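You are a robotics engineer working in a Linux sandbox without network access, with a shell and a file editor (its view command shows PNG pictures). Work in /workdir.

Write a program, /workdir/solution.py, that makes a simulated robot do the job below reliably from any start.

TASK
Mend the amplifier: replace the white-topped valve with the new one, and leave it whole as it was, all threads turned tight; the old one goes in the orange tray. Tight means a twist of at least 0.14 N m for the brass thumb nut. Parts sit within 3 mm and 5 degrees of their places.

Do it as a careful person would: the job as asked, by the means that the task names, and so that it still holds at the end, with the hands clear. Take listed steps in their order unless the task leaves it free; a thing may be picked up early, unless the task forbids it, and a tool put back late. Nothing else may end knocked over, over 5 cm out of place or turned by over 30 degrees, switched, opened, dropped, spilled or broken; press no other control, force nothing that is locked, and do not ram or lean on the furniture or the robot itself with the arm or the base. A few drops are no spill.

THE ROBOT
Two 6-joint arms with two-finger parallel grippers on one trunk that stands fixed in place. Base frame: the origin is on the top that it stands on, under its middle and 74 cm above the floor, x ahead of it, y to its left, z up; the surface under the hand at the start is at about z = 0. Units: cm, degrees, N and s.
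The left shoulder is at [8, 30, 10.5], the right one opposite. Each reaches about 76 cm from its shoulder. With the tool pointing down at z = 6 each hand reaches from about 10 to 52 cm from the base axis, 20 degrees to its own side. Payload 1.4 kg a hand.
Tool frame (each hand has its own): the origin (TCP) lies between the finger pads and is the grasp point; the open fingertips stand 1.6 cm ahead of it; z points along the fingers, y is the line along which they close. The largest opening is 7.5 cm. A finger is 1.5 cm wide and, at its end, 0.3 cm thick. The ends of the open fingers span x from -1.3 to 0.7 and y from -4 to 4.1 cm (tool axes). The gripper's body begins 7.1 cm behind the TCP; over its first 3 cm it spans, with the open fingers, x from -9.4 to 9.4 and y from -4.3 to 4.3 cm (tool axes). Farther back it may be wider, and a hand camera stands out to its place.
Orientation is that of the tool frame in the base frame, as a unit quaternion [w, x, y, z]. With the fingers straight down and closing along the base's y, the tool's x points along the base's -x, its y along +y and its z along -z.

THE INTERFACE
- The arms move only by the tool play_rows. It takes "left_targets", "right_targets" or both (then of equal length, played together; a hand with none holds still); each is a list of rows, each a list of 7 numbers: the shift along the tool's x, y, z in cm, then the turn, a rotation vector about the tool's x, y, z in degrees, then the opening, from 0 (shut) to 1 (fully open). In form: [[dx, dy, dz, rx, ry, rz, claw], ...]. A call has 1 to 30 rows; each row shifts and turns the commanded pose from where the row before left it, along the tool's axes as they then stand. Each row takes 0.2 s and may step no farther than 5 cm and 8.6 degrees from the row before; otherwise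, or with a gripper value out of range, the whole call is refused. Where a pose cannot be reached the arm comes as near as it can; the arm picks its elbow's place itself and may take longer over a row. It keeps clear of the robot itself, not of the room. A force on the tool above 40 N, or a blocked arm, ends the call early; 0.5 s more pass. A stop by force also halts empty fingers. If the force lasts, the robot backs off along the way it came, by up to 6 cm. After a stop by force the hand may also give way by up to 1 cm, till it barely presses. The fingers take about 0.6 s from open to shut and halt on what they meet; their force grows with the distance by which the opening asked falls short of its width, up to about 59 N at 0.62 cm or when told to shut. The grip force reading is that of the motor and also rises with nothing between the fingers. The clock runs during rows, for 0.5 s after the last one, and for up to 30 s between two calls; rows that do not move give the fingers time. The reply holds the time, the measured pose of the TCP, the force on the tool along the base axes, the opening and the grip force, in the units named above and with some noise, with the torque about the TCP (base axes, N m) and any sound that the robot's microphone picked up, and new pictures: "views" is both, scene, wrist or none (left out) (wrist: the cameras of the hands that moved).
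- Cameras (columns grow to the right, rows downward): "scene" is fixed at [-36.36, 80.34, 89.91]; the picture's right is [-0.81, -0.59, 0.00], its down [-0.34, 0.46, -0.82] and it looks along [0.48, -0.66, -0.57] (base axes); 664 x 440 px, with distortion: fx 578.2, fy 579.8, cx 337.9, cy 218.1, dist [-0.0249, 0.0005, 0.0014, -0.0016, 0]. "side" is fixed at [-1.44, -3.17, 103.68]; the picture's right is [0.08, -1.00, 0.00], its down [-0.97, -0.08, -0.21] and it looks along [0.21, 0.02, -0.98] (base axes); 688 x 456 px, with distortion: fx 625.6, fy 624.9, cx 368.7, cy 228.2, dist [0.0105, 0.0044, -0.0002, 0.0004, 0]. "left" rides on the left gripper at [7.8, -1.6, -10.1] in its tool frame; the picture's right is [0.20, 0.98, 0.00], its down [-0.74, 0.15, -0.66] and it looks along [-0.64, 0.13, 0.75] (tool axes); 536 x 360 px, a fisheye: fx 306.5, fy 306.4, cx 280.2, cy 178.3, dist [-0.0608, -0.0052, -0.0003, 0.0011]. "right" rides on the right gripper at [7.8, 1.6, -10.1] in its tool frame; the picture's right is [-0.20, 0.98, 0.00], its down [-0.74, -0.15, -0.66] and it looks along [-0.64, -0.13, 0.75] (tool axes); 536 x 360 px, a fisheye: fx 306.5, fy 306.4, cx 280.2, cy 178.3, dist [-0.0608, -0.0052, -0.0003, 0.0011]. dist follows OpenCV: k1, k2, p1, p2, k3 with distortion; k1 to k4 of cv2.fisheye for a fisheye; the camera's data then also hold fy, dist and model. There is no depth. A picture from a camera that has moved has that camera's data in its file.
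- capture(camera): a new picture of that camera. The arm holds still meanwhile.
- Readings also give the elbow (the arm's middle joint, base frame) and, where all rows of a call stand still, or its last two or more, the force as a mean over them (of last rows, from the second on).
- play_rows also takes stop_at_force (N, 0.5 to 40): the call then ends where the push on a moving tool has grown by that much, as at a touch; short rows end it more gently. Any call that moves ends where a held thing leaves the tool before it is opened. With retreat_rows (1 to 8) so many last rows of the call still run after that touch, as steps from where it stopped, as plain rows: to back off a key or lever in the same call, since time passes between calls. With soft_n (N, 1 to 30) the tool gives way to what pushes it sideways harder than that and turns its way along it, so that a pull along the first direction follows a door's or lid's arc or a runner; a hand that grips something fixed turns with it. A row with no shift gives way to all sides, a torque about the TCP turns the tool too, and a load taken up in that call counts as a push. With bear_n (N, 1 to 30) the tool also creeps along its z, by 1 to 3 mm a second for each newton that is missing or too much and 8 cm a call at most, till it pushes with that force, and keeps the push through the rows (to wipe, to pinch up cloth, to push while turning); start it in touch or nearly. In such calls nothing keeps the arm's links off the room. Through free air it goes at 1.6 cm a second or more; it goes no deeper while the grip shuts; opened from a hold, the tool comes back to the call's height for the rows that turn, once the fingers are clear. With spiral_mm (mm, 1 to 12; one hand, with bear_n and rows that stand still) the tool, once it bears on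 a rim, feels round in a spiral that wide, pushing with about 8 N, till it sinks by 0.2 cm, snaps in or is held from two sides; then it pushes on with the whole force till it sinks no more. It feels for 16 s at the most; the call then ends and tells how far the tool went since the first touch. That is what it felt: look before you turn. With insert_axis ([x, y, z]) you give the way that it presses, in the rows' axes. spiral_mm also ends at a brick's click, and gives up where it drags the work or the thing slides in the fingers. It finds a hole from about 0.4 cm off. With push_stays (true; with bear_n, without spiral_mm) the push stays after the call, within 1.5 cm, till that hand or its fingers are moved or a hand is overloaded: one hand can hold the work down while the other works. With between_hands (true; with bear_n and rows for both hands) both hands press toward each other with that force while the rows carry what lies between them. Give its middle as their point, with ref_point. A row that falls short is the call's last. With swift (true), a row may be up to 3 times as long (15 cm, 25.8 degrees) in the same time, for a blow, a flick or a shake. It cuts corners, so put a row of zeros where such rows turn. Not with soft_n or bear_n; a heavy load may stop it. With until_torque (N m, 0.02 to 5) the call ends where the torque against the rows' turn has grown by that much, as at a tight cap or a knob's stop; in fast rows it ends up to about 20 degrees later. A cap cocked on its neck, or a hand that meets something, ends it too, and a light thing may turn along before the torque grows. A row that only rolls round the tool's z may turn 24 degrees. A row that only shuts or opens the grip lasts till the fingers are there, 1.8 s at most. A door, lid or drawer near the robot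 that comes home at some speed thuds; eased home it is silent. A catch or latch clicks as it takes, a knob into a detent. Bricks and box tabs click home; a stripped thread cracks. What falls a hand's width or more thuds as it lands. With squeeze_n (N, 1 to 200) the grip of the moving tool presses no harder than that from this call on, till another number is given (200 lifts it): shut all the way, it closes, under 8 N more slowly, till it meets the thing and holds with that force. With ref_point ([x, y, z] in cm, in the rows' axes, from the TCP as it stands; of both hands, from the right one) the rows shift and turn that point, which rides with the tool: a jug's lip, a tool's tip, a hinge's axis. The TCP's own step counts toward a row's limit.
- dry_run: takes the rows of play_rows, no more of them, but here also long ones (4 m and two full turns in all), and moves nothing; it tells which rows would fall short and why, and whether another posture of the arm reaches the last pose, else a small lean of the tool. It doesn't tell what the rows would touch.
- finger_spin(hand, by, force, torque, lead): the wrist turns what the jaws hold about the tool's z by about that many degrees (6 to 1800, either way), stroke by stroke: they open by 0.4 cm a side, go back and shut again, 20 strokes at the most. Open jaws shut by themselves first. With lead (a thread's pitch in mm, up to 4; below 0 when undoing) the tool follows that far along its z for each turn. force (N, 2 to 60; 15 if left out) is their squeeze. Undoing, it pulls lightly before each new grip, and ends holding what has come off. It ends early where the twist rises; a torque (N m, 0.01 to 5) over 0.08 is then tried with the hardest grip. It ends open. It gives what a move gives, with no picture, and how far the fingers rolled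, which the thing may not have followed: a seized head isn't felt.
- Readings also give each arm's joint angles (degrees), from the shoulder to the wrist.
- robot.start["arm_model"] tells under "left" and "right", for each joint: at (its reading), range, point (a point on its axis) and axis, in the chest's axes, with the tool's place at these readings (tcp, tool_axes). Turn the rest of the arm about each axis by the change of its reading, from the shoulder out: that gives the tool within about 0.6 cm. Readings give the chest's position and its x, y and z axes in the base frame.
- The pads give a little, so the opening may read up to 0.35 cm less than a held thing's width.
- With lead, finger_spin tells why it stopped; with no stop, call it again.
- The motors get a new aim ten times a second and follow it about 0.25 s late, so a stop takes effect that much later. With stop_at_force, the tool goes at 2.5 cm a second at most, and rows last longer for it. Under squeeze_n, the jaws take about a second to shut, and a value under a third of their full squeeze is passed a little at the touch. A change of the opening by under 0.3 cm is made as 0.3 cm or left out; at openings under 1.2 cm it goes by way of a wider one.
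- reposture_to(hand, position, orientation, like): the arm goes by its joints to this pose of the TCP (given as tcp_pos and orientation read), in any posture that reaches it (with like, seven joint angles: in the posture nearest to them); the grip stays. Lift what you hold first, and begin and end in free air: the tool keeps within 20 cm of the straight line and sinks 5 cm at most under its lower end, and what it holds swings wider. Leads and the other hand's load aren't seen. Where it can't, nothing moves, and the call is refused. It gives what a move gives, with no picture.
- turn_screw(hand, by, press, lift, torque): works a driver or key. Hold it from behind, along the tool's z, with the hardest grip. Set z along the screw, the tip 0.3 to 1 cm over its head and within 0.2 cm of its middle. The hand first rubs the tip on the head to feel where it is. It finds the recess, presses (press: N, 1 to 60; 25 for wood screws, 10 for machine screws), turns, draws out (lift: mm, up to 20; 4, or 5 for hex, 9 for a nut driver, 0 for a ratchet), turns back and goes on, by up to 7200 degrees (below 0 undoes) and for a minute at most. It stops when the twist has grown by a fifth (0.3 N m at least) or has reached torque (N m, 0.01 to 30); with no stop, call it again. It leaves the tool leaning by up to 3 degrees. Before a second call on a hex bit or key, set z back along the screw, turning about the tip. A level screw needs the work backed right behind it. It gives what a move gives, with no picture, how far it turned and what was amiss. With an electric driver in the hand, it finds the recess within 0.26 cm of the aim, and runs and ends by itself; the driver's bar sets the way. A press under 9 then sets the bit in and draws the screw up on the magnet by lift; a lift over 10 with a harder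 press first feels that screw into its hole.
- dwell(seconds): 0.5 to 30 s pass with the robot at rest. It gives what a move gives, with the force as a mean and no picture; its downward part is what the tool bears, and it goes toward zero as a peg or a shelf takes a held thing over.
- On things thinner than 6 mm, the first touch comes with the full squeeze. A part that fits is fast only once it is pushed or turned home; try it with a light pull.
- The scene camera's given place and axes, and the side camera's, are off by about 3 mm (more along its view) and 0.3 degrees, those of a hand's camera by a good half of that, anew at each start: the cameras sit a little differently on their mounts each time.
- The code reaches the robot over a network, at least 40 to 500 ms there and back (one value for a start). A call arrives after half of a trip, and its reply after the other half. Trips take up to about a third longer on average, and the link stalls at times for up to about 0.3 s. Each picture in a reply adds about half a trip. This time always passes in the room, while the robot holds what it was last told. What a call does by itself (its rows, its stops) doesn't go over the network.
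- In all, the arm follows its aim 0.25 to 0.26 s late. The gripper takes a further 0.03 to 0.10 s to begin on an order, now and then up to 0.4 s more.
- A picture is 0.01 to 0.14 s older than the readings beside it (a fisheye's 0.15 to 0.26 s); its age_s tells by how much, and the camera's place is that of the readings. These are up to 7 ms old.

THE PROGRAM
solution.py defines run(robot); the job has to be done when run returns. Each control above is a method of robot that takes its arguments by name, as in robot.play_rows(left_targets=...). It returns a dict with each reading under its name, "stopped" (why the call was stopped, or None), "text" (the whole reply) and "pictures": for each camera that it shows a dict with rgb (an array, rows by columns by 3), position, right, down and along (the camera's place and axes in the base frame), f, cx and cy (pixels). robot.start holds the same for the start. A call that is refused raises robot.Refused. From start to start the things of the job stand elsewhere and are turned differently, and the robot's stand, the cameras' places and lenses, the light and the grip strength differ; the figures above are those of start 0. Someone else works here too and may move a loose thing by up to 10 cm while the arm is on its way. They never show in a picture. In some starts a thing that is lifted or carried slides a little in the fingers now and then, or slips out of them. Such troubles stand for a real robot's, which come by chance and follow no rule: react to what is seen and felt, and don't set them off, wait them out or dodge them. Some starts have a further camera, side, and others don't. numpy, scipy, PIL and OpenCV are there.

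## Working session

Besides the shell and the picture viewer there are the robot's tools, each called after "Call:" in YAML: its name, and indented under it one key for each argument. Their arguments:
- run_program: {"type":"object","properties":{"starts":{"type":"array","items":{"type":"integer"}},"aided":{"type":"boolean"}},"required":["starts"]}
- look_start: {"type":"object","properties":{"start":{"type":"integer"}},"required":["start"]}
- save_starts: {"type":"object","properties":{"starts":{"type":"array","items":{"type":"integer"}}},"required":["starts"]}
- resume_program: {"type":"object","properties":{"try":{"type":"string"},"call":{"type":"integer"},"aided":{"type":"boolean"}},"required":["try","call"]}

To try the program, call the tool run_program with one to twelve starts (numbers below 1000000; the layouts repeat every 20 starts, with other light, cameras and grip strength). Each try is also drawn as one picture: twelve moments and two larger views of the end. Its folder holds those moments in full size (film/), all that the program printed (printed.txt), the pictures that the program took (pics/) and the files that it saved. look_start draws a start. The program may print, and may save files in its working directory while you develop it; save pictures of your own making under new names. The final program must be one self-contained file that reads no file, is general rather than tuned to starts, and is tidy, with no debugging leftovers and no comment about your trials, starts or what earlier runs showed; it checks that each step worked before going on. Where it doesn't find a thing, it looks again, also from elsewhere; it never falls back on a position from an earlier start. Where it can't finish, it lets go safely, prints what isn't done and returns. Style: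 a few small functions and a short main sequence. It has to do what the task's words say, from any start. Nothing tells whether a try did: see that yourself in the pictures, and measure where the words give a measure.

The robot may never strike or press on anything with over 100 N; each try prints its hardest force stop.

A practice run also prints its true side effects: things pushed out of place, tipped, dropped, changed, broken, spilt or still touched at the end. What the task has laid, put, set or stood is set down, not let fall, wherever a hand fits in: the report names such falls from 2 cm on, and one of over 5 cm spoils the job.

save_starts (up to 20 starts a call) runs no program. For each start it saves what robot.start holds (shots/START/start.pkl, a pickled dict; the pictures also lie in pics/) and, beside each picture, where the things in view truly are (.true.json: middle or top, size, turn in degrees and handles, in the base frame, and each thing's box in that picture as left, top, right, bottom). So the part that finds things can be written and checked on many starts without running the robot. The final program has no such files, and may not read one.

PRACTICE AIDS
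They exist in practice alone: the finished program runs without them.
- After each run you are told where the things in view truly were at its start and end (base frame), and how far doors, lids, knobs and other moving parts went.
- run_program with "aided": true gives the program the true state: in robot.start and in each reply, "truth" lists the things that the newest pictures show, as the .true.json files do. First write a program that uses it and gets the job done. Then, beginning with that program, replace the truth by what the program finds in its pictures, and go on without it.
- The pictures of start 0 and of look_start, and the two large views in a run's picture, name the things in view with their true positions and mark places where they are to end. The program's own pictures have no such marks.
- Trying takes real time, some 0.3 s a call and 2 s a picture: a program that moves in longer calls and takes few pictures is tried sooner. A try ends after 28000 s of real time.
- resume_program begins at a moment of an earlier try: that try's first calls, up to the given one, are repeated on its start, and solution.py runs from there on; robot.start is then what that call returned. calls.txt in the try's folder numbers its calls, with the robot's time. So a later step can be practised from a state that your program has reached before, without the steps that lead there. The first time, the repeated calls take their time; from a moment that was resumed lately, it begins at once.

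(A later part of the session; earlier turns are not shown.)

```bash
cd /workdir; wc -l src/*.py; cat src/j_nuts.py; cat src/k_job.py
```

```text
   88 src/a_geom.py
  147 src/b_shapes.py
  255 src/c_vision.py
   66 src/d_kin.py
  232 src/e_arm.py
   99 src/f_colour.py
  151 src/g_world.py
  192 src/h_find.py
  269 src/i_handle.py
  106 src/j_nuts.py
  151 src/k_job.py
 1756 total
# ---------------------------------------------------------------- the thumb nuts

PITCH, THREAD, TIGHT = 0.1, 0.6, 0.22
STROKE_STEP = 8
UPRIGHT_GRIPS = grips_at(NUT_GRIP, AROUND, (9, 13, 17, 21, 26))


def stroke_grips(arm, nut):
    """The longest reachable row of grips round a nut, counterclockwise, in the nut's frame."""
    grips = np.array([grips_at(NUT_GRIP, range(0, 360, STROKE_STEP), [tilt]) for tilt in range(0, 19, 3)])
    fine = arm.margin(nut.pose() @ grips, nut.width + GAP, [nut, arm.world.guard]) > 0.2
    runs = [(k, run) for k, row in enumerate(fine) for run, in ndimage.find_objects(ndimage.label(np.tile(row, 2))[0])]
    k, run = max(runs, key=lambda r: r[1].stop - r[1].start - r[0], default=(0, slice(0)))
    return np.vstack([grips[k], grips[k]])[run]


def come_to_nut(world, nut):
    """Put the open fingers of the arm that can turn a nut farthest round it. Returns the arm and its grip."""
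    arm = max(world.arms, key=lambda arm: len(stroke_grips(arm, nut)) - norm(arm.chain.points[0] - nut.middle()) / 3)
    apart = norm(UPRIGHT_GRIPS[:, None, :2, 1] - stroke_grips(arm, nut)[:, :2, 1]).min(1, initial=2)
    scores = rate(arm, nut, laid(nut, nut.pose(), GUARD_Z + THREAD) @ UPRIGHT_GRIPS) - 20 * apart
    if scores.max() < -20:
        raise Failed("no hand can turn the thumb nut")
    grip = UPRIGHT_GRIPS[best(scores + steep(None, UPRIGHT_GRIPS))]
    world.other(arm).travel(REST)
    reach(arm, nut, grip, UP * nut.lift)
    return arm, grip


def swing_to(arm, nut, grips, k):
    """Turn the open fingers round the nut to one of the grips, and measure how high the nut stands."""
    here = np.argmin(norm(rotvec(inv(arm.tool()) @ nut.pose() @ grips)))
    arm.jaws(nut.width + GAP)
    arm.run_rows(arm.solve(raised(nut.pose(), 0.1) @ grips[[*range(here, k, 2 if k > here else -2), k]]), swift=True)
    nut.loosen([0.01, 0.01, 0.1, 0, 0, 0])
    arm.world.confirm(arm, nut)
    arm.settle(nut.pose() @ grips[k], within=0.17)
    P("stroke", arm.side, len(grips), "h %.2f" % (nut.relative()[2, 3] - GUARD_Z), "t", arm.world.reading["time"])  # DEV
    return nut.relative()[2, 3] - GUARD_Z


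def stroke(arm, nut, grips, way, squeeze):
    """Turn the nut through the grips, following its thread up (way = 1) or down (way = -1)."""
    clamp(arm, nut, squeeze)
    rise = way * PITCH * STROKE_STEP / 360
    arm.run_rows([arm.solve(raised(nut.pose(), rise * k) @ grips[k]) for k in range(1, len(grips))])


def return_to(arm, nut, grips, grip):
    swing_to(arm, nut, grips, np.argmin(norm(rotvec(inv(grip) @ grips))))
    arm.settle(nut.pose() @ grip, within=0.13)


def comes_off(arm, nut):
    """Try to lift the nut off its stud; if it comes, the arm holds it."""
    place, start = nut.relative(), arm.tool()
    take(arm, nut)
    arm.slide(raised(start, 1.3), 0.3)
    if arm.tool()[2, 3] > start[2, 3] + 0.5:
        return True
    arm.slide(start)
    let_go(arm)
    nut.put(place, FLAT * 0.02, arm.world.amplifier)
    return False


def unscrew(world, nut):
    arm, grip = come_to_nut(world, nut)
    heights = []
    for _ in range(45):
        grips = stroke_grips(arm, nut)
        heights.append(swing_to(arm, nut, grips, 0))
        stroke(arm, nut, grips, 1, 40 if heights[-1] < 0.2 else SQUEEZE)
        if min(heights[-3:]) > THREAD - 0.13 or len(heights) % 8 == 0 and heights[-1] < heights[-6] + 0.1:
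            return_to(arm, nut, grips, grip)
            if comes_off(arm, nut):
                arm.slide(raised(arm.tool(), 0.6))
                return world.confirm(arm, nut)
    raise Failed("the thumb nut does not come off")


def is_tight(arm, nut, grip):
    """Turn the nut on in small steps with a hard grip; the twist shows in how far the soft wrist stays behind."""
    clamp(arm, nut, 45)
    twists = [0]
    for angle in range(3, 50, 3):
        arm.run_rows([arm.solve(nut.pose() @ turned(-angle) @ grip)])
        twists.append(STIFFNESS[5] * (abs(arm.chain.solve(arm.command)[5] - arm.joints[5]) - 0.75))
        P("  twist %.2f" % twists[-1], arm.read("moment"))  # DEV
        if min(twists[-2:]) > TIGHT or angle > 10 and np.mean(twists[-3:]) < 0.06:
            break
    return min(twists[-2:]) > TIGHT


def tighten(world, nut):
    arm, grip = come_to_nut(world, nut)
    for _ in range(40):
        grips = stroke_grips(arm, nut)[::-1]
        if swing_to(arm, nut, grips, 0) < 0.17 and is_tight(arm, nut, grips[0]):
            return_to(arm, nut, grips, grip)
            arm.slide(raised(arm.tool(), nut.lift + THREAD))
            return
        stroke(arm, nut, grips, -1, 16)
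    raise Failed("the thumb nut does not get tight")


# ---------------------------------------------------------------- the job

def take_off(world, thing):
    if thing in world.nuts and thing.parent is world.amplifier:
        unscrew(world, thing)
    park(world, thing, thing.middle())


def pick_out_old_valve(world):
    view = look_at(world, world.valves[1].middle(), 26, world.amplifier.pose()[:3, 1] * 0.5 - UP)
    if world.amplifier not in world.match(view, world.assembly()):
        raise Failed("the amplifier is not where it was")
    brightness = [np.median(view.probe(view.tones, apply(valve.pose(), rod(0.8, 7.6, 8.8)))[0][:, 0]) for valve in world.valves]
    P("tops", brightness)  # DEV
    if max(brightness) < np.median(brightness) + 0.1:
        raise Failed("no valve has a white top")
    world.old = world.valves[np.argmax(brightness)]
    for valve in world.valves:
        valve.solids = valve_solids("white" if valve is world.old else "getter")


def put_in_tray(world, valve):
    def places():
        return world.tray.pose() @ [laid(valve, turned(yaw) @ pose(r=(0, -slope, 0)) @ valve.rests[0] @ turned(roll), TRAY_FLOOR)
                                    for yaw in (-110, -90, -70, 70, 90, 110) for slope in SLOPES for roll in AROUND]

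    def liking(goals, grips):
        return -3 * goals[..., 2, 2]

    if valve.parent is not world.tray:
        arm, place = bring(world, valve, places(), valve.grips, liking)
        place = inv(world.tray.pose()) @ place
        carry(arm, world.tray.pose() @ place)
        world.confirm(arm, world.tray)
        set_down(arm, world.tray.pose() @ place)
        find_again(world, valve)
        if valve.parent is not world.tray:
            raise Failed("the old valve did not stay in the tray")


def plug_in(world, valve):
    def liking(goals, grips):
        return steep(goals, grips) - abs(grips[:, 1, 0])

    seat = world.old.seat
    grips = grips_at(UP * 7.3, range(-45, 46, 15), (10, 16, 22, 28))
    arm, _ = bring(world, valve, world.amplifier.pose() @ [seat], grips, liking)
    lower_onto(arm, seat, PIN_LENGTH, PIN_LENGTH - 0.17)
    for force in range(4, 34, 4):
        arm.press(holding(arm, world.amplifier.pose() @ seat), valve.relative()[:3, 3], -force)
        if misfit(arm, valve, seat)[2, 3] < 0.2:
            break
    arm.press(holding(arm, world.amplifier.pose() @ seat), valve.relative()[:3, 3], -force - 3)
    arm.press(arm.tool(), PAD, 0)
    leave_seated(arm, seat)


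def put_guard_on(world, guard):
    seat = pose(UP * GUARD_Z)
    arm, _ = bring(world, guard, world.amplifier.pose() @ [seat], guard.grips, steep)
    lower_onto(arm, seat, STUD_Z - GUARD_Z + 0.2, 1.1)
    arm.slide(holding(arm, world.amplifier.pose() @ raised(seat, -0.1)), 0.2)
    leave_seated(arm, seat)


def put_nut_on(world, nut):
    seat = pose((nut.stud, 0, GUARD_Z + THREAD))
    if nut.parent is not world.amplifier:
        arm, goal = bring(world, nut, world.amplifier.pose() @ seat @ [turned(yaw) for yaw in AROUND], UPRIGHT_GRIPS, steep)
        seat = inv(world.amplifier.pose()) @ goal
        lower_onto(arm, seat, STUD_Z - GUARD_Z - THREAD, 0.25)
        leave_seated(arm, seat)
    tighten(world, nut)


def withdraw(world):
    """Get the hands clear after a mishap. A thing that is still between the fingers stays there."""
    for arm in sorted(world.arms, key=lambda arm: bool(arm.held)):
        if not arm.held and not arm.opening:
            arm.jaws(min(OPEN, arm.read("gripper_width") + GAP))
        arm.retreat()


def find_again(world, thing):
    if thing is world.amplifier:
        find_amplifier(world)
    elif thing.parent in world.arms or thing.parent is world.amplifier and still_seated(world, thing):
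        return
    elif thing is world.old and white_in_tray(world):
        thing.put(raised(turned(90), TRAY_FLOOR) @ thing.rests[0], parent=world.tray)
    else:
        locate(world, thing)


def check_places(world, suspects):
    """Look again for the suspects and for each thing through which the fixed cameras now see the table."""
    views = [world.view(camera) for camera in world.cameras]
    for thing in (thing for thing in world.placed() if not thing.parent):
        inner = apply(thing.pose(), [solid.centre for solid in thing.solids if solid.hard and solid.seen])
        if any(np.mean(np.prod(view.probe(bare_table(view), inner), 0)) > 0.3 for view in views):
            suspects = [thing, *suspects]
    for thing in world.things:
        if thing in suspects:
            find_again(world, thing)


def persist(world, step, *things):
    """Do a step, and after a mishap do it again from where the things then are."""
    for attempt in range(6):
        P("=====", step.__name__, attempt, "t", world.reading["time"], "call", NCALL[0])  # DEV
        try:
            if attempt:
                withdraw(world)
            check_places(world, [world.amplifier, *things] + [world.tray] * (step is put_in_tray) if attempt else [])
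            return step(world, *things)
        except (Failed, world.robot.Refused) as error:
            P("MISHAP", error, [(f.name, f.lineno) for f in traceback.extract_tb(error.__traceback__)][1:])  # DEV
            trouble = error
    raise Failed(f"{step.__name__.replace('_', ' ')}: {trouble}")


def mend(world):
    wake(world)
    persist(world, look_round)
    for thing in (*world.nuts, world.guard):
        persist(world, take_off, thing)
    persist(world, pick_out_old_valve)
    persist(world, put_in_tray, world.old)
    persist(world, plug_in, world.new)
    persist(world, put_guard_on, world.guard)
    for nut in world.nuts:
        persist(world, put_nut_on, nut)


def stand_back(world):
    """Lay down whatever is still in a hand and draw both hands back."""
    for arm in world.arms:
        if arm.held:
            park(world, arm.held, arm.held.middle())
    withdraw(world)


def run(robot):
    world = World(robot)
    try:
        mend(world)
        print("The new valve is in, the guard is on, both nuts are tight and the old valve lies in the tray.")
    except (Failed, robot.Refused) as error:
        print(f"The amplifier is not mended; stopped at {error}.")
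    with contextlib.suppress(Failed):
        persist(world, stand_back)
```

```bash
cd /workdir; cat src/i_handle.py
```

```text
# ---------------------------------------------------------------- handling things

SQUEEZE, GAP = 25, 1.4
SLOPES = (0, 10, 20, 28, 34)


def comfort(margin):
    """A score for clearances: room counts only up to a comfortable amount, and none rules a choice out."""
    return np.where(margin > 0, -2 * np.exp(-np.maximum(margin, 0)), -np.inf)


def best(scores):
    return np.unravel_index(np.argmax(scores), np.shape(scores))


def rate(arm, thing, T):
    """Scores for tool poses at which a thing is taken or put down from above."""
    margin = arm.margin(raised(T, 0.6 * (thing is arm.held)), thing.width + GAP, [thing])
    fine = margin > 0
    score = comfort(margin)
    score[fine] += comfort(arm.margin(raised(T[fine], thing.lift), thing.width + GAP, [thing])) / 2
    score[fine] -= norm((arm.solve(T[fine]) - REST) / [500, 500, 500, 900, 300, 500])
    return score


def grip_scores(arm, thing, grips):
    """The grips with which this arm could hold the thing now, and their scores."""
    if thing.parent in arm.world.arms:
        grip = inv(thing.relative())
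        alike = (norm(rotvec(grips @ inv(grip))) < 25) & (norm((grips - grip)[:, :3, 3]) < 1.8)
        return grip[None], np.array([0 if thing is arm.held and alike.any() else -np.inf])
    T = thing.pose() @ grips
    scores = rate(arm, thing, T) - 3 * abs(T[:, 2, 1]) - abs(apply(grips, [PAD])[:, 0, 0])
    if thing.parent:
        scores += -40 * arm.side_force(T) ** 2 if thing.keyed else steep(None, grips)
    return grips, scores


def plan_direct(arm, thing, goals, grips, liking):
    """(score, arm, grip, goal) for the best way in which one arm brings the thing to one of the goals."""
    grips, scores = grip_scores(arm, thing, grips)
    usable = np.argsort(-scores)[:np.clip(np.isfinite(scores).sum(), 1, 40)]
    grips = grips[usable]
    scores = scores[usable] + rate(arm, thing, goals[:, None] @ grips) + liking(goals[:, None], grips)
    goal, grip = best(scores)
    return scores[goal, grip], arm, grips[grip], goals[goal]


def plan_handover(giver, thing, goals, grips, liking):
    """(score, giver, its grip, the thing's pose where the hands meet, the other hand's grip)."""
    world, taker, width = giver.world, giver.world.other(giver), thing.width + GAP
    firsts, first_scores = grip_scores(giver, thing, thing.grips)
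    second_scores = (rate(taker, thing, goals[:, None] @ grips) + liking(goals[:, None], grips)).max(0)
    a, b = np.argsort(-first_scores)[:80], np.argsort(-second_scores)[:60]
    mine, theirs = giver.bulk(width), taker.bulk(width)
    apart = gaps(apply(firsts[a, None], mine[:, :3]), mine[:, 3], apply(grips[None, b], theirs[:, :3]), theirs[:, 3])
    pairs = first_scores[a, None] + second_scores[b] + comfort(apart - 1.3)
    meetings = random_poses(world.rng, 4000, (12, -22, 7), (42, 22, 32))
    meetings = meetings[(world.distance(apply(meetings, thing.balls[:, :3]), [thing]) - thing.balls[:, 3]).min(1) > 3]
    plans = [(-np.inf,)]
    for i, j in zip(*np.unravel_index(np.argsort(-pairs, None)[:min(40, np.isfinite(pairs).sum())], pairs.shape)):
        first, second = meetings @ firsts[a[i]], meetings[:, None] @ [grips[b[j]], raised(grips[b[j]], 4.5)]
        room = np.minimum(giver.chain.room(giver.solve(first)), taker.chain.room(taker.solve(second)).min(1))
        for k in sorted(np.flatnonzero(room > 6), key=lambda k: first[k, 2, 3] - min(room[k], 14))[:8]:
            margin = min(giver.margin(first[k] @ [pose(), pose(UP * -4)], width, [thing], taker.limbs(taker.solve(second[k, 0]))).min(),
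                         taker.margin(second[k], width, [thing], giver.limbs(giver.solve(first[k]))).min())
            plans.append((pairs[i, j] + comfort(margin - 1.5) - first[k, 2, 3] / 50, giver, firsts[a[i]], meetings[k], grips[b[j]]))
    return max(plans, key=lambda plan: plan[0])


def clamp(arm, thing, squeeze=SQUEEZE):
    """Shut the fingers on a thing and check its width."""
    if abs(arm.jaws(0, squeeze) - thing.width + 0.15) > 0.4:
        arm.jaws(thing.width + GAP)
        raise Failed(f"the fingers missed the {thing.name}")


def reach(arm, thing, grip, way):
    """Put the open fingers round a thing, coming from this far away (a vector) and looking at it twice."""
    arm.opening = thing.width + GAP
    arm.travel(arm.solve(pose(way) @ thing.pose() @ grip))
    arm.world.confirm(arm, thing)
    arm.settle(pose(way) @ thing.pose() @ grip, within=0.3)
    arm.settle(pose(way * 0.1) @ thing.pose() @ grip, within=0.3)
    arm.world.confirm(arm, thing)
    arm.settle(thing.pose() @ grip, within=0.13)


def take(arm, thing):
    clamp(arm, thing)
    thing.move_to(arm, [0.12, 0.12, 0.12, 1.5, 1.5, 2])
    arm.held = thing


def let_go(arm):
    thing, arm.held = arm.held, None
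    thing.move_to(None, [0.2, 0.2, 0.2, 3, 3, 3])
    arm.jaws(thing.width + GAP)


def holding(arm, T):
    """The tool pose that brings the held thing to a pose."""
    return T @ inv(arm.held.relative())


def pull_out(arm):
    """Pull the held valve straight up, ever harder, until it is out of its socket."""
    start = arm.tool()
    for height in np.arange(0.8, 7, 0.4):
        arm.run_rows(arm.solve(np.array([raised(start, height - 0.2), raised(start, height)])))
        P("pull %.1f" % height, arm.tool()[:3, 3] - start[:3, 3], rotvec(inv(start) @ arm.tool()), arm.read("force"))  # DEV
        if arm.tool()[2, 3] > start[2, 3] + PIN_LENGTH:
            return


def pick(arm, thing, grip):
    world, plugged = arm.world, thing.keyed and thing.parent
    world.other(arm).travel(REST)
    reach(arm, thing, grip, UP * thing.lift)
    take(arm, thing)
    above = raised(arm.tool(), thing.lift)
    if plugged:
        pull_out(arm)
    arm.slide(above, 0.4)
    world.confirm(arm, thing)


def hand_over(giver, thing, meeting, grip):
    taker = giver.world.other(giver)
    taker.travel(REST)
    giver.travel(giver.solve(holding(giver, meeting)))
    giver.world.confirm(giver, thing)
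    reach(taker, thing, grip, thing.pose()[:3, 2] * 4.5)
    take(taker, thing)
    giver.held = None
    giver.jaws(thing.width + GAP)
    giver.slide(giver.tool() @ pose(UP * -4))
    giver.travel(REST)
    giver.world.confirm(taker, thing)


def bring(world, thing, goals, grips, liking, may_turn=True):
    """Get a thing into a hand with one of these grips, so that it can go to one of the goals. Returns arm and goal."""
    for _ in range(6):
        if thing is world.new and not thing.parent:
            find_roll(world, thing)
        score, arm, grip, goal = max((plan_direct(arm, thing, goals, grips, liking) for arm in world.arms), key=lambda plan: plan[0])
        P("direct", thing.name, "%.2f" % score, arm.side, grip[:3, 3], "tilt %.0f" % (180 - lean(grip)), goal[:3, 3], "lean %.0f" % lean(goal))  # DEV
        if np.isfinite(score) and arm.held:
            return arm, goal
        if np.isfinite(score):
            pick(arm, thing, grip)
            continue
        plans = [plan_handover(arm, thing, goals, grips, liking) for arm in world.arms if thing.keyed and may_turn]
        score, *plan = max(plans, key=lambda plan: plan[0], default=[score])
        P("handover", score, plan and (plan[0].side, "tilt %.0f cam %.1f" % (180 - lean(plan[1]), plan[1][2, 0]), plan[2][:3, 3], plan[2][:3, 2], "tilt %.0f yaw %.0f" % (180 - lean(plan[3]), heading(plan[3][:3, 0]))))  # DEV
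        if np.isfinite(score) and plan[0].held:
            hand_over(plan[0], thing, *plan[2:])
        elif np.isfinite(score):
            pick(plan[0], thing, plan[1])
        elif may_turn:
            park(world, thing, goals[0, :3, 3])
        else:
            break
    raise Failed(f"no way to bring the {thing.name} to its place")


def set_down(arm, place):
    thing = arm.held
    arm.settle(holding(arm, raised(place, 0.6)), within=0.2)
    arm.slide(holding(arm, raised(place, -0.1)), 0.25)
    let_go(arm)
    arm.slide(raised(arm.tool(), thing.lift))


def carry(arm, place):
    """Carry the held thing to above a pose."""
    arm.travel(arm.solve(holding(arm, raised(place, arm.held.lift))))
    return arm.world.confirm(arm, arm.held)


def laid(thing, T, floor=0.0):
    """A pose moved up or down until the thing just touches a floor."""
    return raised(T, floor - apply(T, thing.corners())[:, 2].min())


def park(world, thing, near):
    """Lay a thing on a free piece of the table near a point and away from the robot, the right way up if that can be done."""
    def gap(places):
        return (world.distance(apply(places, thing.balls[:, :3]), [thing]) - thing.balls[:, 3]).min(-1)

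    def liking(places, grips):
        upright = places[..., 2, :3] @ thing.rests[0][2, :3] if thing.round else -abs(places[..., 2, 2])
        return np.minimum(gap(places), 7) / 5 + np.minimum(places[..., 0, 3], 25) / 10 - norm(places[..., :2, 3] - near[:2]) / 30 + 5 * upright

    def somewhere(rest):
        tipped = turned(rng.uniform(0, 360)) @ pose(r=(0, -rng.choice(SLOPES) * thing.keyed, 0))
        return laid(thing, pose(rng.uniform((12, -40, 0), (45, 40, 0))) @ tipped @ rest @ turned(rng.choice(rolls)))

    rng, rolls = world.rng, [0] if thing is world.guard else AROUND
    places = np.array([somewhere(thing.rests[k % 2 * rng.integers(len(thing.rests))]) for k in range(4000)])
    arm, place = bring(world, thing, places[gap(places) > 1.5][:700], thing.grips, liking, may_turn=False)
    carry(arm, place)
    set_down(arm, place)
    if thing.keyed or not recognise(world, [world.view(arm.camera)], thing, [place]):
        locate(world, thing)


def line_up(arm, seat, within=0.07):
    """Bring the held thing to a pose on the amplifier, as the camera sees both."""
    world, thing = arm.world, arm.held
    for _ in range(4):
        arm.settle(holding(arm, world.amplifier.pose() @ seat), thing.relative()[:3, 3], within * 0.8, 8)
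        error = misfit(arm, thing, seat)
        if norm(error[:3, 3] * [1, 1, 0.4]) < within and norm(rotvec(error)) < 1:
            break


def misfit(arm, thing, seat):
    """The pose of a thing, seen anew, in the frame of its seat on the amplifier."""
    if not set(arm.world.confirm(arm, thing)) & set(arm.world.assembly()):
        raise Failed("the amplifier is not where it was")
    error = inv(arm.world.amplifier.pose() @ seat) @ thing.pose()
    P("   misfit", error[:3, 3], rotvec(error), arm.read("force"))  # DEV
    return error


def lower_onto(arm, seat, rim, enough):
    """Lower the held thing onto its seat until it is below the height `enough`; off its mark it stops at `rim`.

    A thing that will not go in is laid down, so that it is taken afresh.
    """
    world, thing = arm.world, arm.held
    carry(arm, world.amplifier.pose() @ seat)
    for attempt in range(9):
        aside = pose(turned(137.5 * attempt)[:3, 0] * 0.07 * np.sqrt(max(0, attempt - 1)))
        line_up(arm, aside @ raised(seat, rim + 0.3))
        arm.slide(holding(arm, world.amplifier.pose() @ aside @ raised(seat, rim - 0.9)), 0.15)
        height = apply(misfit(arm, thing, seat), thing.ends)[:, 2].max()
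        P(" lowered", thing.name, attempt, round(height, 2))  # DEV
        if height < enough:
            return
        if thing.round:
            sight = thing.middle() - arm.camera.pose()[:3, 3]
            thing.local = pose(sight @ arm.tool()[:3, :3] / sight[2] * (rim - height) * 0.7) @ thing.local
        arm.slide(raised(arm.tool(), 0.5), 0.25)
    arm.slide(holding(arm, world.amplifier.pose() @ raised(seat, thing.lift)))
    park(world, thing, thing.middle())
    raise Failed(f"the {thing.name} does not go in")


def leave_seated(arm, seat):
    """Check that the held thing sits in its place on the amplifier, let go of it and see that it stays."""
    thing = arm.held
    if apply(misfit(arm, thing, seat), thing.ends)[:, 2].max() > 0.3:
        raise Failed(f"the {thing.name} does not sit in its place")
    let_go(arm)
    thing.put(seat, FLAT * 0.05, arm.world.amplifier)
    arm.slide(raised(arm.tool(), thing.lift))
    if norm(apply(misfit(arm, thing, seat), thing.ends) - thing.ends).max() > 0.25:
        raise Failed(f"the {thing.name} did not stay in its place")


def steep(goals, grips):
    """A liking for grips with the wrist right above the thing, so that pulling and pushing do not bend it."""
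    off = norm(grips[:, 2, :3] - unit([-0.22, 0, -1]))
    return np.where(off < 0.33, -20 * off ** 2, -np.inf)
```

```bash
cd /workdir; cat src/e_arm.py; cat dev/hooks.py
```

```text
OPEN = 7.5
FRICTION = np.array([0.3, 0.45, 0.5, 0.45, 0.5, 0.3])
STIFFNESS = np.array([1.45, 1.45, 1.45, 0.155, 0.155, 0.14])
PLAY = np.full(6, 0.15)
REST = np.array([15.0, -20.0, 75.0, 75.0, 90.0, 0.0])
MAST = np.array([(0, 0, 2, 5.4), (0, 0, 7.5, 4.8)] + [(0.5 - 0.36 * h, 0, 7.3 + h, 3.2) for h in range(4, 50, 3)])
PLINTH = np.array([(4, y, -5, 7.5) for y in range(-24, 25, 4)])


def tool_pose(reading, side):
    return pose(reading[side + "_tcp_pos"], Rotation.from_quat(np.roll(reading[side + "_orientation"], -1)).as_matrix())


def camera_pose(picture):
    axes = np.transpose([picture["right"], picture["down"], picture["along"]])
    return pose(picture["position"], Rotation.from_matrix(axes).as_matrix())


def gaps(a, a_radii, b, b_radii):
    """The least gap between two sets of balls."""
    squares = np.sum(a * a, -1)[..., None] + np.sum(b * b, -1)[..., None, :] - 2 * a @ np.swapaxes(b, -1, -2)
    return (np.sqrt(np.abs(squares)) - a_radii[:, None] - b_radii).min((-1, -2))


class Arm:
    """An arm with its hand and camera. Poses are true ones; joint angles are as the motors read them."""

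    def __init__(self, world, side):
        start, belief = world.robot.start, world.belief
        self.world, self.side, self.chain = world, side, Chain(start, side)
        self.offset, self.play = belief.add(np.array([1.2, 1.2, 1.2, 2, 2, 2])), belief.add(PLAY)
        self.foot, self.camera, self.hand = (Thing(name, [], belief) for name in ("foot", side, "hand"))
        self.foot.put(pose(self.chain.points[0]), [0.7, 0.7, 0.5, 0.4, 0.4, 0.1])
        self.camera.put(inv(tool_pose(start, side)) @ camera_pose(start["pictures"][side]), np.full(6, 0.18), self)
        self.hand.put(np.eye(4), parent=self)
        self.command, self.bias, self.opening = tool_pose(start, side), np.zeros(6), OPEN
        self.aim = self.joints = self.chain.solve(self.command)
        self.held, self.adrift = None, False
        self.update()

    def read(self, name):
        return np.asarray(self.world.reading[f"{self.side}_{name}"], float)

    def update(self):
        """Take in a new reading; what was known of the joints' play fades as they move."""
        before, self.joints = self.joints, self.chain.solve(tool_pose(self.world.reading, self.side))
        self.world.belief.forget(self.play, PLAY, 0.95 * np.exp(-np.abs(self.joints - before).max() / 40))
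        self.world.belief.loosen(self.offset, 0.004 * np.sqrt(np.abs(self.joints - before)))
        self.hand.solids = hand_solids(round(float(self.read("gripper_width")), 1))

    def check_hold(self):
        if self.held and self.read("gripper_width") < self.held.width - 0.8:
            thing, self.held, self.adrift = self.held, None, True
            thing.move_to(None, FLAT)
            raise Failed(f"the {thing.name} slipped out of the fingers")

    def blocks(self):
        return [*self.offset, *self.play, *self.foot.block]

    def pose(self, x=None):
        return self.tool(x=x)

    def tool(self, q=None, x=None):
        x = self.world.belief.mean if x is None else x
        q = self.joints if q is None else q
        return self.foot.pose(x) @ inv(self.foot.local) @ self.chain.tool(q + x[self.offset] + x[self.play])

    def solve(self, T):
        x = self.world.belief.mean
        return self.chain.solve(self.foot.local @ inv(self.foot.pose()) @ T) - x[self.offset] - x[self.play]

    def bulk(self, width=None):
        return hand_balls(self.read("gripper_width") if width is None else width, self.camera.local[1, 3])

    def limbs(self, q=None):
        return np.column_stack(self.chain.balls(self.joints if q is None else q))

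    def filled(self, q=None):
        """Balls that fill this arm and its hand; the fingers come first."""
        return np.vstack([np.c_[apply(self.tool(q), self.bulk()[:, :3]), self.bulk()[:, 3] + 0.6], self.limbs(q)])

    def clearance(self, q, balls, ignore, other, table=1):
        """For each posture the least gap from the hand (these balls) and the forearm to the room and the robot."""
        hand, radii = apply(self.tool(q), balls[:, :3]), balls[:, 3]
        limbs, sizes = self.chain.balls(q)
        moving, fixed = (np.concatenate([hand, limbs[:, 9:]], 1), np.r_[radii, sizes[9:]]), np.vstack([MAST, PLINTH, other])
        return np.minimum.reduce([(self.world.distance(moving[0], ignore) - moving[1]).min(1),
                                  (moving[0][..., 2] - moving[1]).min(1) * table,
                                  gaps(hand, radii, limbs[:, :7], sizes[:7]), gaps(*moving, fixed[:, :3], fixed[:, 3])])

    def margin(self, T, width=None, ignore=(), other=None):
        """For tool poses: the clearance, negative out of reach. The other arm is at rest, or else fills the given balls."""
        other = self.world.other(self).filled(REST) if other is None else other
        q = self.solve(np.reshape(T, (-1, 4, 4)))
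        margin = np.minimum(self.chain.room(q) - 1.5, 30) / 2
        reached = np.flatnonzero(margin > 0)
        for some in (reached[k:k + 1000] for k in range(0, len(reached), 1000)):
            margin[some] = np.minimum(margin[some] + 0.2, self.clearance(q[some], self.bulk(width), ignore, other, table=4))
        return margin.reshape(np.shape(T)[:-2])

    def route(self, goal, wanted):
        """Postures that lead to the goal, keeping the wanted clearance away from the ends (RRT-connect)."""
        start, rng = self.joints, np.random.default_rng(0)
        ends, balls, load = np.array([start, goal]), self.bulk(max(self.opening, self.read("gripper_width"))), self.held
        if load:
            balls = np.vstack([balls, np.c_[apply(load.relative(), load.balls[:, :3]), load.balls[:, 3]]])
        clearance = functools.partial(self.clearance, balls=balls, ignore=[load], other=self.world.other(self).filled())
        slack = clearance(ends) - 0.1

        def free(a, b):
            q = np.linspace(a, b, int(np.abs(b - a).max() / 1.5) + 2)
            needed = np.minimum(wanted, (slack + 0.06 * np.abs(q[:, None] - ends).max(-1)).min(1))
            return all((clearance(q[k::4]) >= needed[k::4]).all() for k in range(min(4, len(q))))

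        trees = [[[start]], [[goal]]]
        for k in range(1200):
            tree, other = trees[k % 2], trees[1 - k % 2]
            path = tree[rng.integers(len(tree))]
            if k:
                step = rng.normal(size=6) * [12, 8, 8, 10, 12, 20] + (REST - path[-1]) * [0, 0.4, 0.6, 0.3, 0.3, 0]
                new = np.clip(path[-1] + step * rng.uniform(0.1, 1.3), self.chain.low + 2, self.chain.high - 2)
                if abs(new[4] - 90) > 70 or not free(path[-1], new):
                    continue
                path = path + [new]
                tree.append(path)
            back = min(other, key=lambda p: norm(p[-1] - path[-1]) * rng.uniform(1, 1.5))
            if free(path[-1], back[-1]):
                path = (path + back[::-1])[::1 - 2 * (k % 2)]
                short = [0]
                while short[-1] < len(path) - 1:
                    i = short[-1]
                    short.append(next(j for j in range(len(path) - 1, i, -1) if j == i + 1 or free(path[i], path[j])))
                return [path[i] for i in short]
        return None

    def run_rows(self, postures, **options):
        """Send postures as rows, ahead of each joint by its friction. Returns False if the robot ended them early."""
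        self.regain_command()
        last, commands = self.joints, []
        ahead = self.chain.solve(self.command) - self.bias - last
        for q in postures:
            ahead = np.clip(ahead + 4 * (q - last), -FRICTION, FRICTION)
            commands.append(q + self.bias + ahead)
            self.aim = last = q
        poses = self.chain.tool(np.clip(commands, self.chain.low, self.chain.high))
        poses = np.vstack([between(a, b, 4.9, 25 if "swift" in options else 8.55) for a, b in zip([self.command, *poses], poses)])
        for first in range(0, len(poses), 30):
            part = poses[first:first + 30]
            steps = inv(np.array([self.command, *part[:-1]])) @ part
            rows = np.c_[steps[:, :3, 3], rotvec(steps), np.full(len(steps), self.opening / OPEN)]
            reply = self.world.call("play_rows", **{self.side + "_targets": rows.tolist()}, **options)
            self.command = part[-1]
            if reply["stopped"] or "out of reach" in reply["text"]:
                self.aim, self.adrift = self.joints, True
                return False
        return True

    def regain_command(self):
        """After a stop the robot's commanded pose is unknown: set it to the measured one."""
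        if self.adrift:
            self.command = tool_pose(self.world.reading, self.side)
            with contextlib.suppress(self.world.robot.Refused):
                self.world.call("reposture_to", hand=self.side, position=self.read("tcp_pos").tolist(),
                                orientation=self.read("orientation").tolist(), like=self.read("joint angles").tolist())
                self.adrift = False

    def travel(self, goal):
        """Go to a posture on a way that is clear of everything."""
        if np.abs(goal - self.joints).max() < 1:
            return
        path = self.route(goal, 2.0) or self.route(goal, 0.8)
        if path is None:
            raise Failed(f"no free way for the {self.side} arm")
        dense = np.vstack([np.linspace(a, b, 60) for a, b in zip(path, path[1:])])
        steps = inv(self.tool(dense[:-1])) @ self.tool(dense[1:])
        cost = np.r_[0, np.cumsum(np.maximum(norm(steps[:, :3, 3]) / 2.5, norm(rotvec(steps)) / 8) + 1e-6)]
        n = int(cost[-1]) + 3
        pace = np.cumsum(np.minimum(np.minimum(np.arange(n) + 1, n - np.arange(n)) / 3, 1))
        rows = np.transpose([np.interp(pace / pace[-1] * cost[-1], cost, joint) for joint in dense.T])
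        if not self.run_rows([*rows, goal]):
            raise Failed(f"the {self.side} arm was stopped on its way")

    def retreat(self):
        """Draw the hand out of a tight spot by the freest short way, then go to rest."""
        if np.abs(self.joints - REST).max() > 2:
            T = self.tool()
            ways = np.array([between(T, pose(way * 2.5) @ T @ pose(r=(0, -tilt, 0)), 0.51, 9)
                             for way in (UP, -T[:3, 2], T[:3, 0], -T[:3, 0]) for tilt in (0, 10, 20)])
            margins = np.minimum(self.margin(ways, ignore=[self.held], other=self.world.other(self).filled()), 2)
            self.run_rows(self.solve(ways[np.argmax(margins.sum(1) - 0.2 * np.arange(len(ways)))]))
            self.travel(REST)

    def slide(self, T, step=0.6, **options):
        """Move the tool straight to a pose."""
        postures = self.solve(between(self.tool(), T, step, 4))
        if self.chain.room(postures).min() < -2:
            raise Failed(f"the {self.side} arm does not reach")
        return self.run_rows(postures, **options)

    def settle(self, T, point=(0, 0, 1), within=0.08, tries=6):
        """Bring a point of the tool exactly to where it lies at a nearby pose, learning the joints' sag."""
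        for _ in range(tries):
            if not self.slide(T):
                raise Failed(f"the {self.side} arm was stopped")
            miss = apply(self.tool(), point) - apply(T, point)
            if norm(miss * [1, 1, 0.6]) < within:
                break
            self.bias = np.clip(self.bias + 0.5 * (self.aim - self.joints), -1.2, 1.2)
        return miss

    def levers(self, q, point):
        """How far (m) a point of the tool moves along the base axes for a radian of each joint."""
        q = q[..., None, :]
        return ((self.tool(q + np.eye(6) * 0.01) - self.tool(q)) @ [*point, 1])[..., :3] / np.radians(1)

    def side_force(self, T):
        """For tool poses: the sideways force that the soft joints add to each newton of a pull straight up."""
        levers = self.levers(np.nan_to_num(self.solve(T)), PAD)
        force = np.linalg.pinv(np.swapaxes(levers, -1, -2) / STIFFNESS @ levers)[..., 2]
        return norm(force[..., :2]) / force[..., 2]

    def press(self, T, point, force):
        """Aim at a pose and bear upwards with this force (N) at a point of the tool, allowing for the soft joints."""
        q = self.solve(T)
        return self.run_rows(np.linspace(self.aim, q + force * self.levers(q, point)[:, 2] / STIFFNESS, 4)[1:])

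    def jaws(self, opening, squeeze=200):
        self.opening = opening
        self.world.call("play_rows", **{self.side + "_targets": [[0] * 6 + [opening / OPEN]]}, squeeze_n=squeeze)
        return float(self.read("gripper_width"))


# ---- DEV hooks
import pickle, traceback, time, resource
np.set_printoptions(precision=2, suppress=True, linewidth=200)
LOG=[dict(n=0)]; NCALL=[0]; OUT=open('log.txt','w')
PK=open('log.pkl','wb')
def _flush():
    pickle.dump(LOG.pop(),PK); PK.flush()
def P(*a):
    print(*a,file=OUT,flush=True)
    if a[0]=='MISHAP': print('#%d'%NCALL[0],a[1])
def _notes(r): return [l for l in r['text'].split('\n') if not l.startswith(('left_','right_','chest','time')) and 'joints allow' not in l and l not in('taken','')]
def _state(w):
    T=w.things+[t for a in w.arms for t in (a.foot,a.camera,a.hand)]+w.cameras
    ref=lambda p: None if p is None else ('arm',w.arms.index(p)) if p in w.arms else ('thing',T.index(p))
    return dict(heights=w.heights.astype(np.int8),casts=[t.cast for t in T],old=ref(w.old),mean=w.belief.mean.copy(),cov=w.belief.cov.astype(np.float32),things=[(t.local,ref(t.parent)) for t in T],
        arms=[dict(aim=a.aim,command=a.command,bias=a.bias,opening=a.opening,adrift=a.adrift,held=ref(a.held)) for a in w.arms],
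        reading={k:v for k,v in w.reading.items() if k not in('pictures','arm_model')})
def _restore(w,s):
    T=w.things+[t for a in w.arms for t in (a.foot,a.camera,a.hand)]+w.cameras
    de=lambda p: None if p is None else (w.arms if p[0]=='arm' else T)[p[1]]
    w.belief.mean,w.belief.cov=s['mean'].copy(),s['cov'].astype(float)+1e-6*np.eye(len(s['cov']))
    for t,(l,p) in zip(T,s['things']): t.local,t.parent=l,de(p)
    w.reading.update(s['reading']); w.heights=s['heights'].astype(int); w.old=de(s['old'])
    for t,c in zip(T,s['casts']): t.cast=c
    for v in w.valves*bool(w.old): v.solids=valve_solids('white' if v is w.old else 'getter')
    for a,d in zip(w.arms,s['arms']):
        a.__dict__.update(d); a.held=de(d['held']); a.joints=a.chain.solve(tool_pose(w.reading,a.side)); a.hand.solids=hand_solids(round(float(a.read('gripper_width')),1))
def _trace(w,control,args,r):
    NCALL[0]+=1
    _flush()
    LOG.append(dict(n=NCALL[0],control=control,args=args,cpu=time.process_time(),reply={k:v if k!='pictures' else {c:dict(p,rgb=None) for c,p in v.items()} for k,v in r.items() if k!='arm_model'}))
    n=_notes(r)
    if n or r['stopped']: P('  #%d'%NCALL[0],control,r.get('time'),n or r['stopped'])
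def _note(w,view,things,sh,ln):
    res=list(zip(sh,ln)); arm=view.camera.parent
    LOG[-1].setdefault('fits',[]).append(dict(state=_state(w),things=[w.things.index(t) if t in w.things else -1 for t in things],res=res,
        uv=view.last[0].pixels().astype(np.float32) if hasattr(view,'last') else np.zeros((0,2)),good=((abs(view.last[1])<1)&(view.last[2]>.2)) if hasattr(view,'last') else []))
    P('  #%d look'%NCALL[0],view.camera.name[:2],' '.join('%s %.2f/%d'%(t.name.split()[-1][:5],*x) for t,x in zip(things,res)))
World.say=lambda w,*a:P(*a); World.trace=_trace; World.note=_note
def checkpoint(w,name):
    P('== checkpoint',name,'call',NCALL[0],'t',w.reading['time'])
    st={k:v for k,v in w.robot.start.items()} if 'START' not in globals() else START
    st=dict(st,pictures={c:{k:v for k,v in p.items() if k!='rgb'} for c,p in st['pictures'].items()})
    pickle.dump(dict(state=_state(w),start=st,n=NCALL[0]),open('ck_%s.pkl'%name,'wb'))
def resumed(robot):
    global START
    import base64,zlib
    ck=pickle.loads(zlib.decompress(base64.b64decode(CKPT))); START=ck['start']
    class R: start=START
    w=World(R); w.robot=robot; _restore(w,ck['state']); w.chart([]); w.reading.update(robot.start); NCALL[0]=ck['n']
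    return w
def truth(w,name): return [t for t in w.reading.get('truth',[]) if t['name']==name and 'centre' in t]
def tshow(w,name): P('   truth',name,[(t['centre'],t['yaw'],t['tilt']) for t in truth(w,name)])
_run=run
def run(robot):
    LOG[0]['start']=robot.start
    try: _run(robot)
    except Exception: P(traceback.format_exc()); print(traceback.format_exc()[-400:])
    finally: _flush(); P('cpu %.0f s, memory %.0f MB'%(time.process_time(),resource.getrusage(0).ru_maxrss/1000))
```

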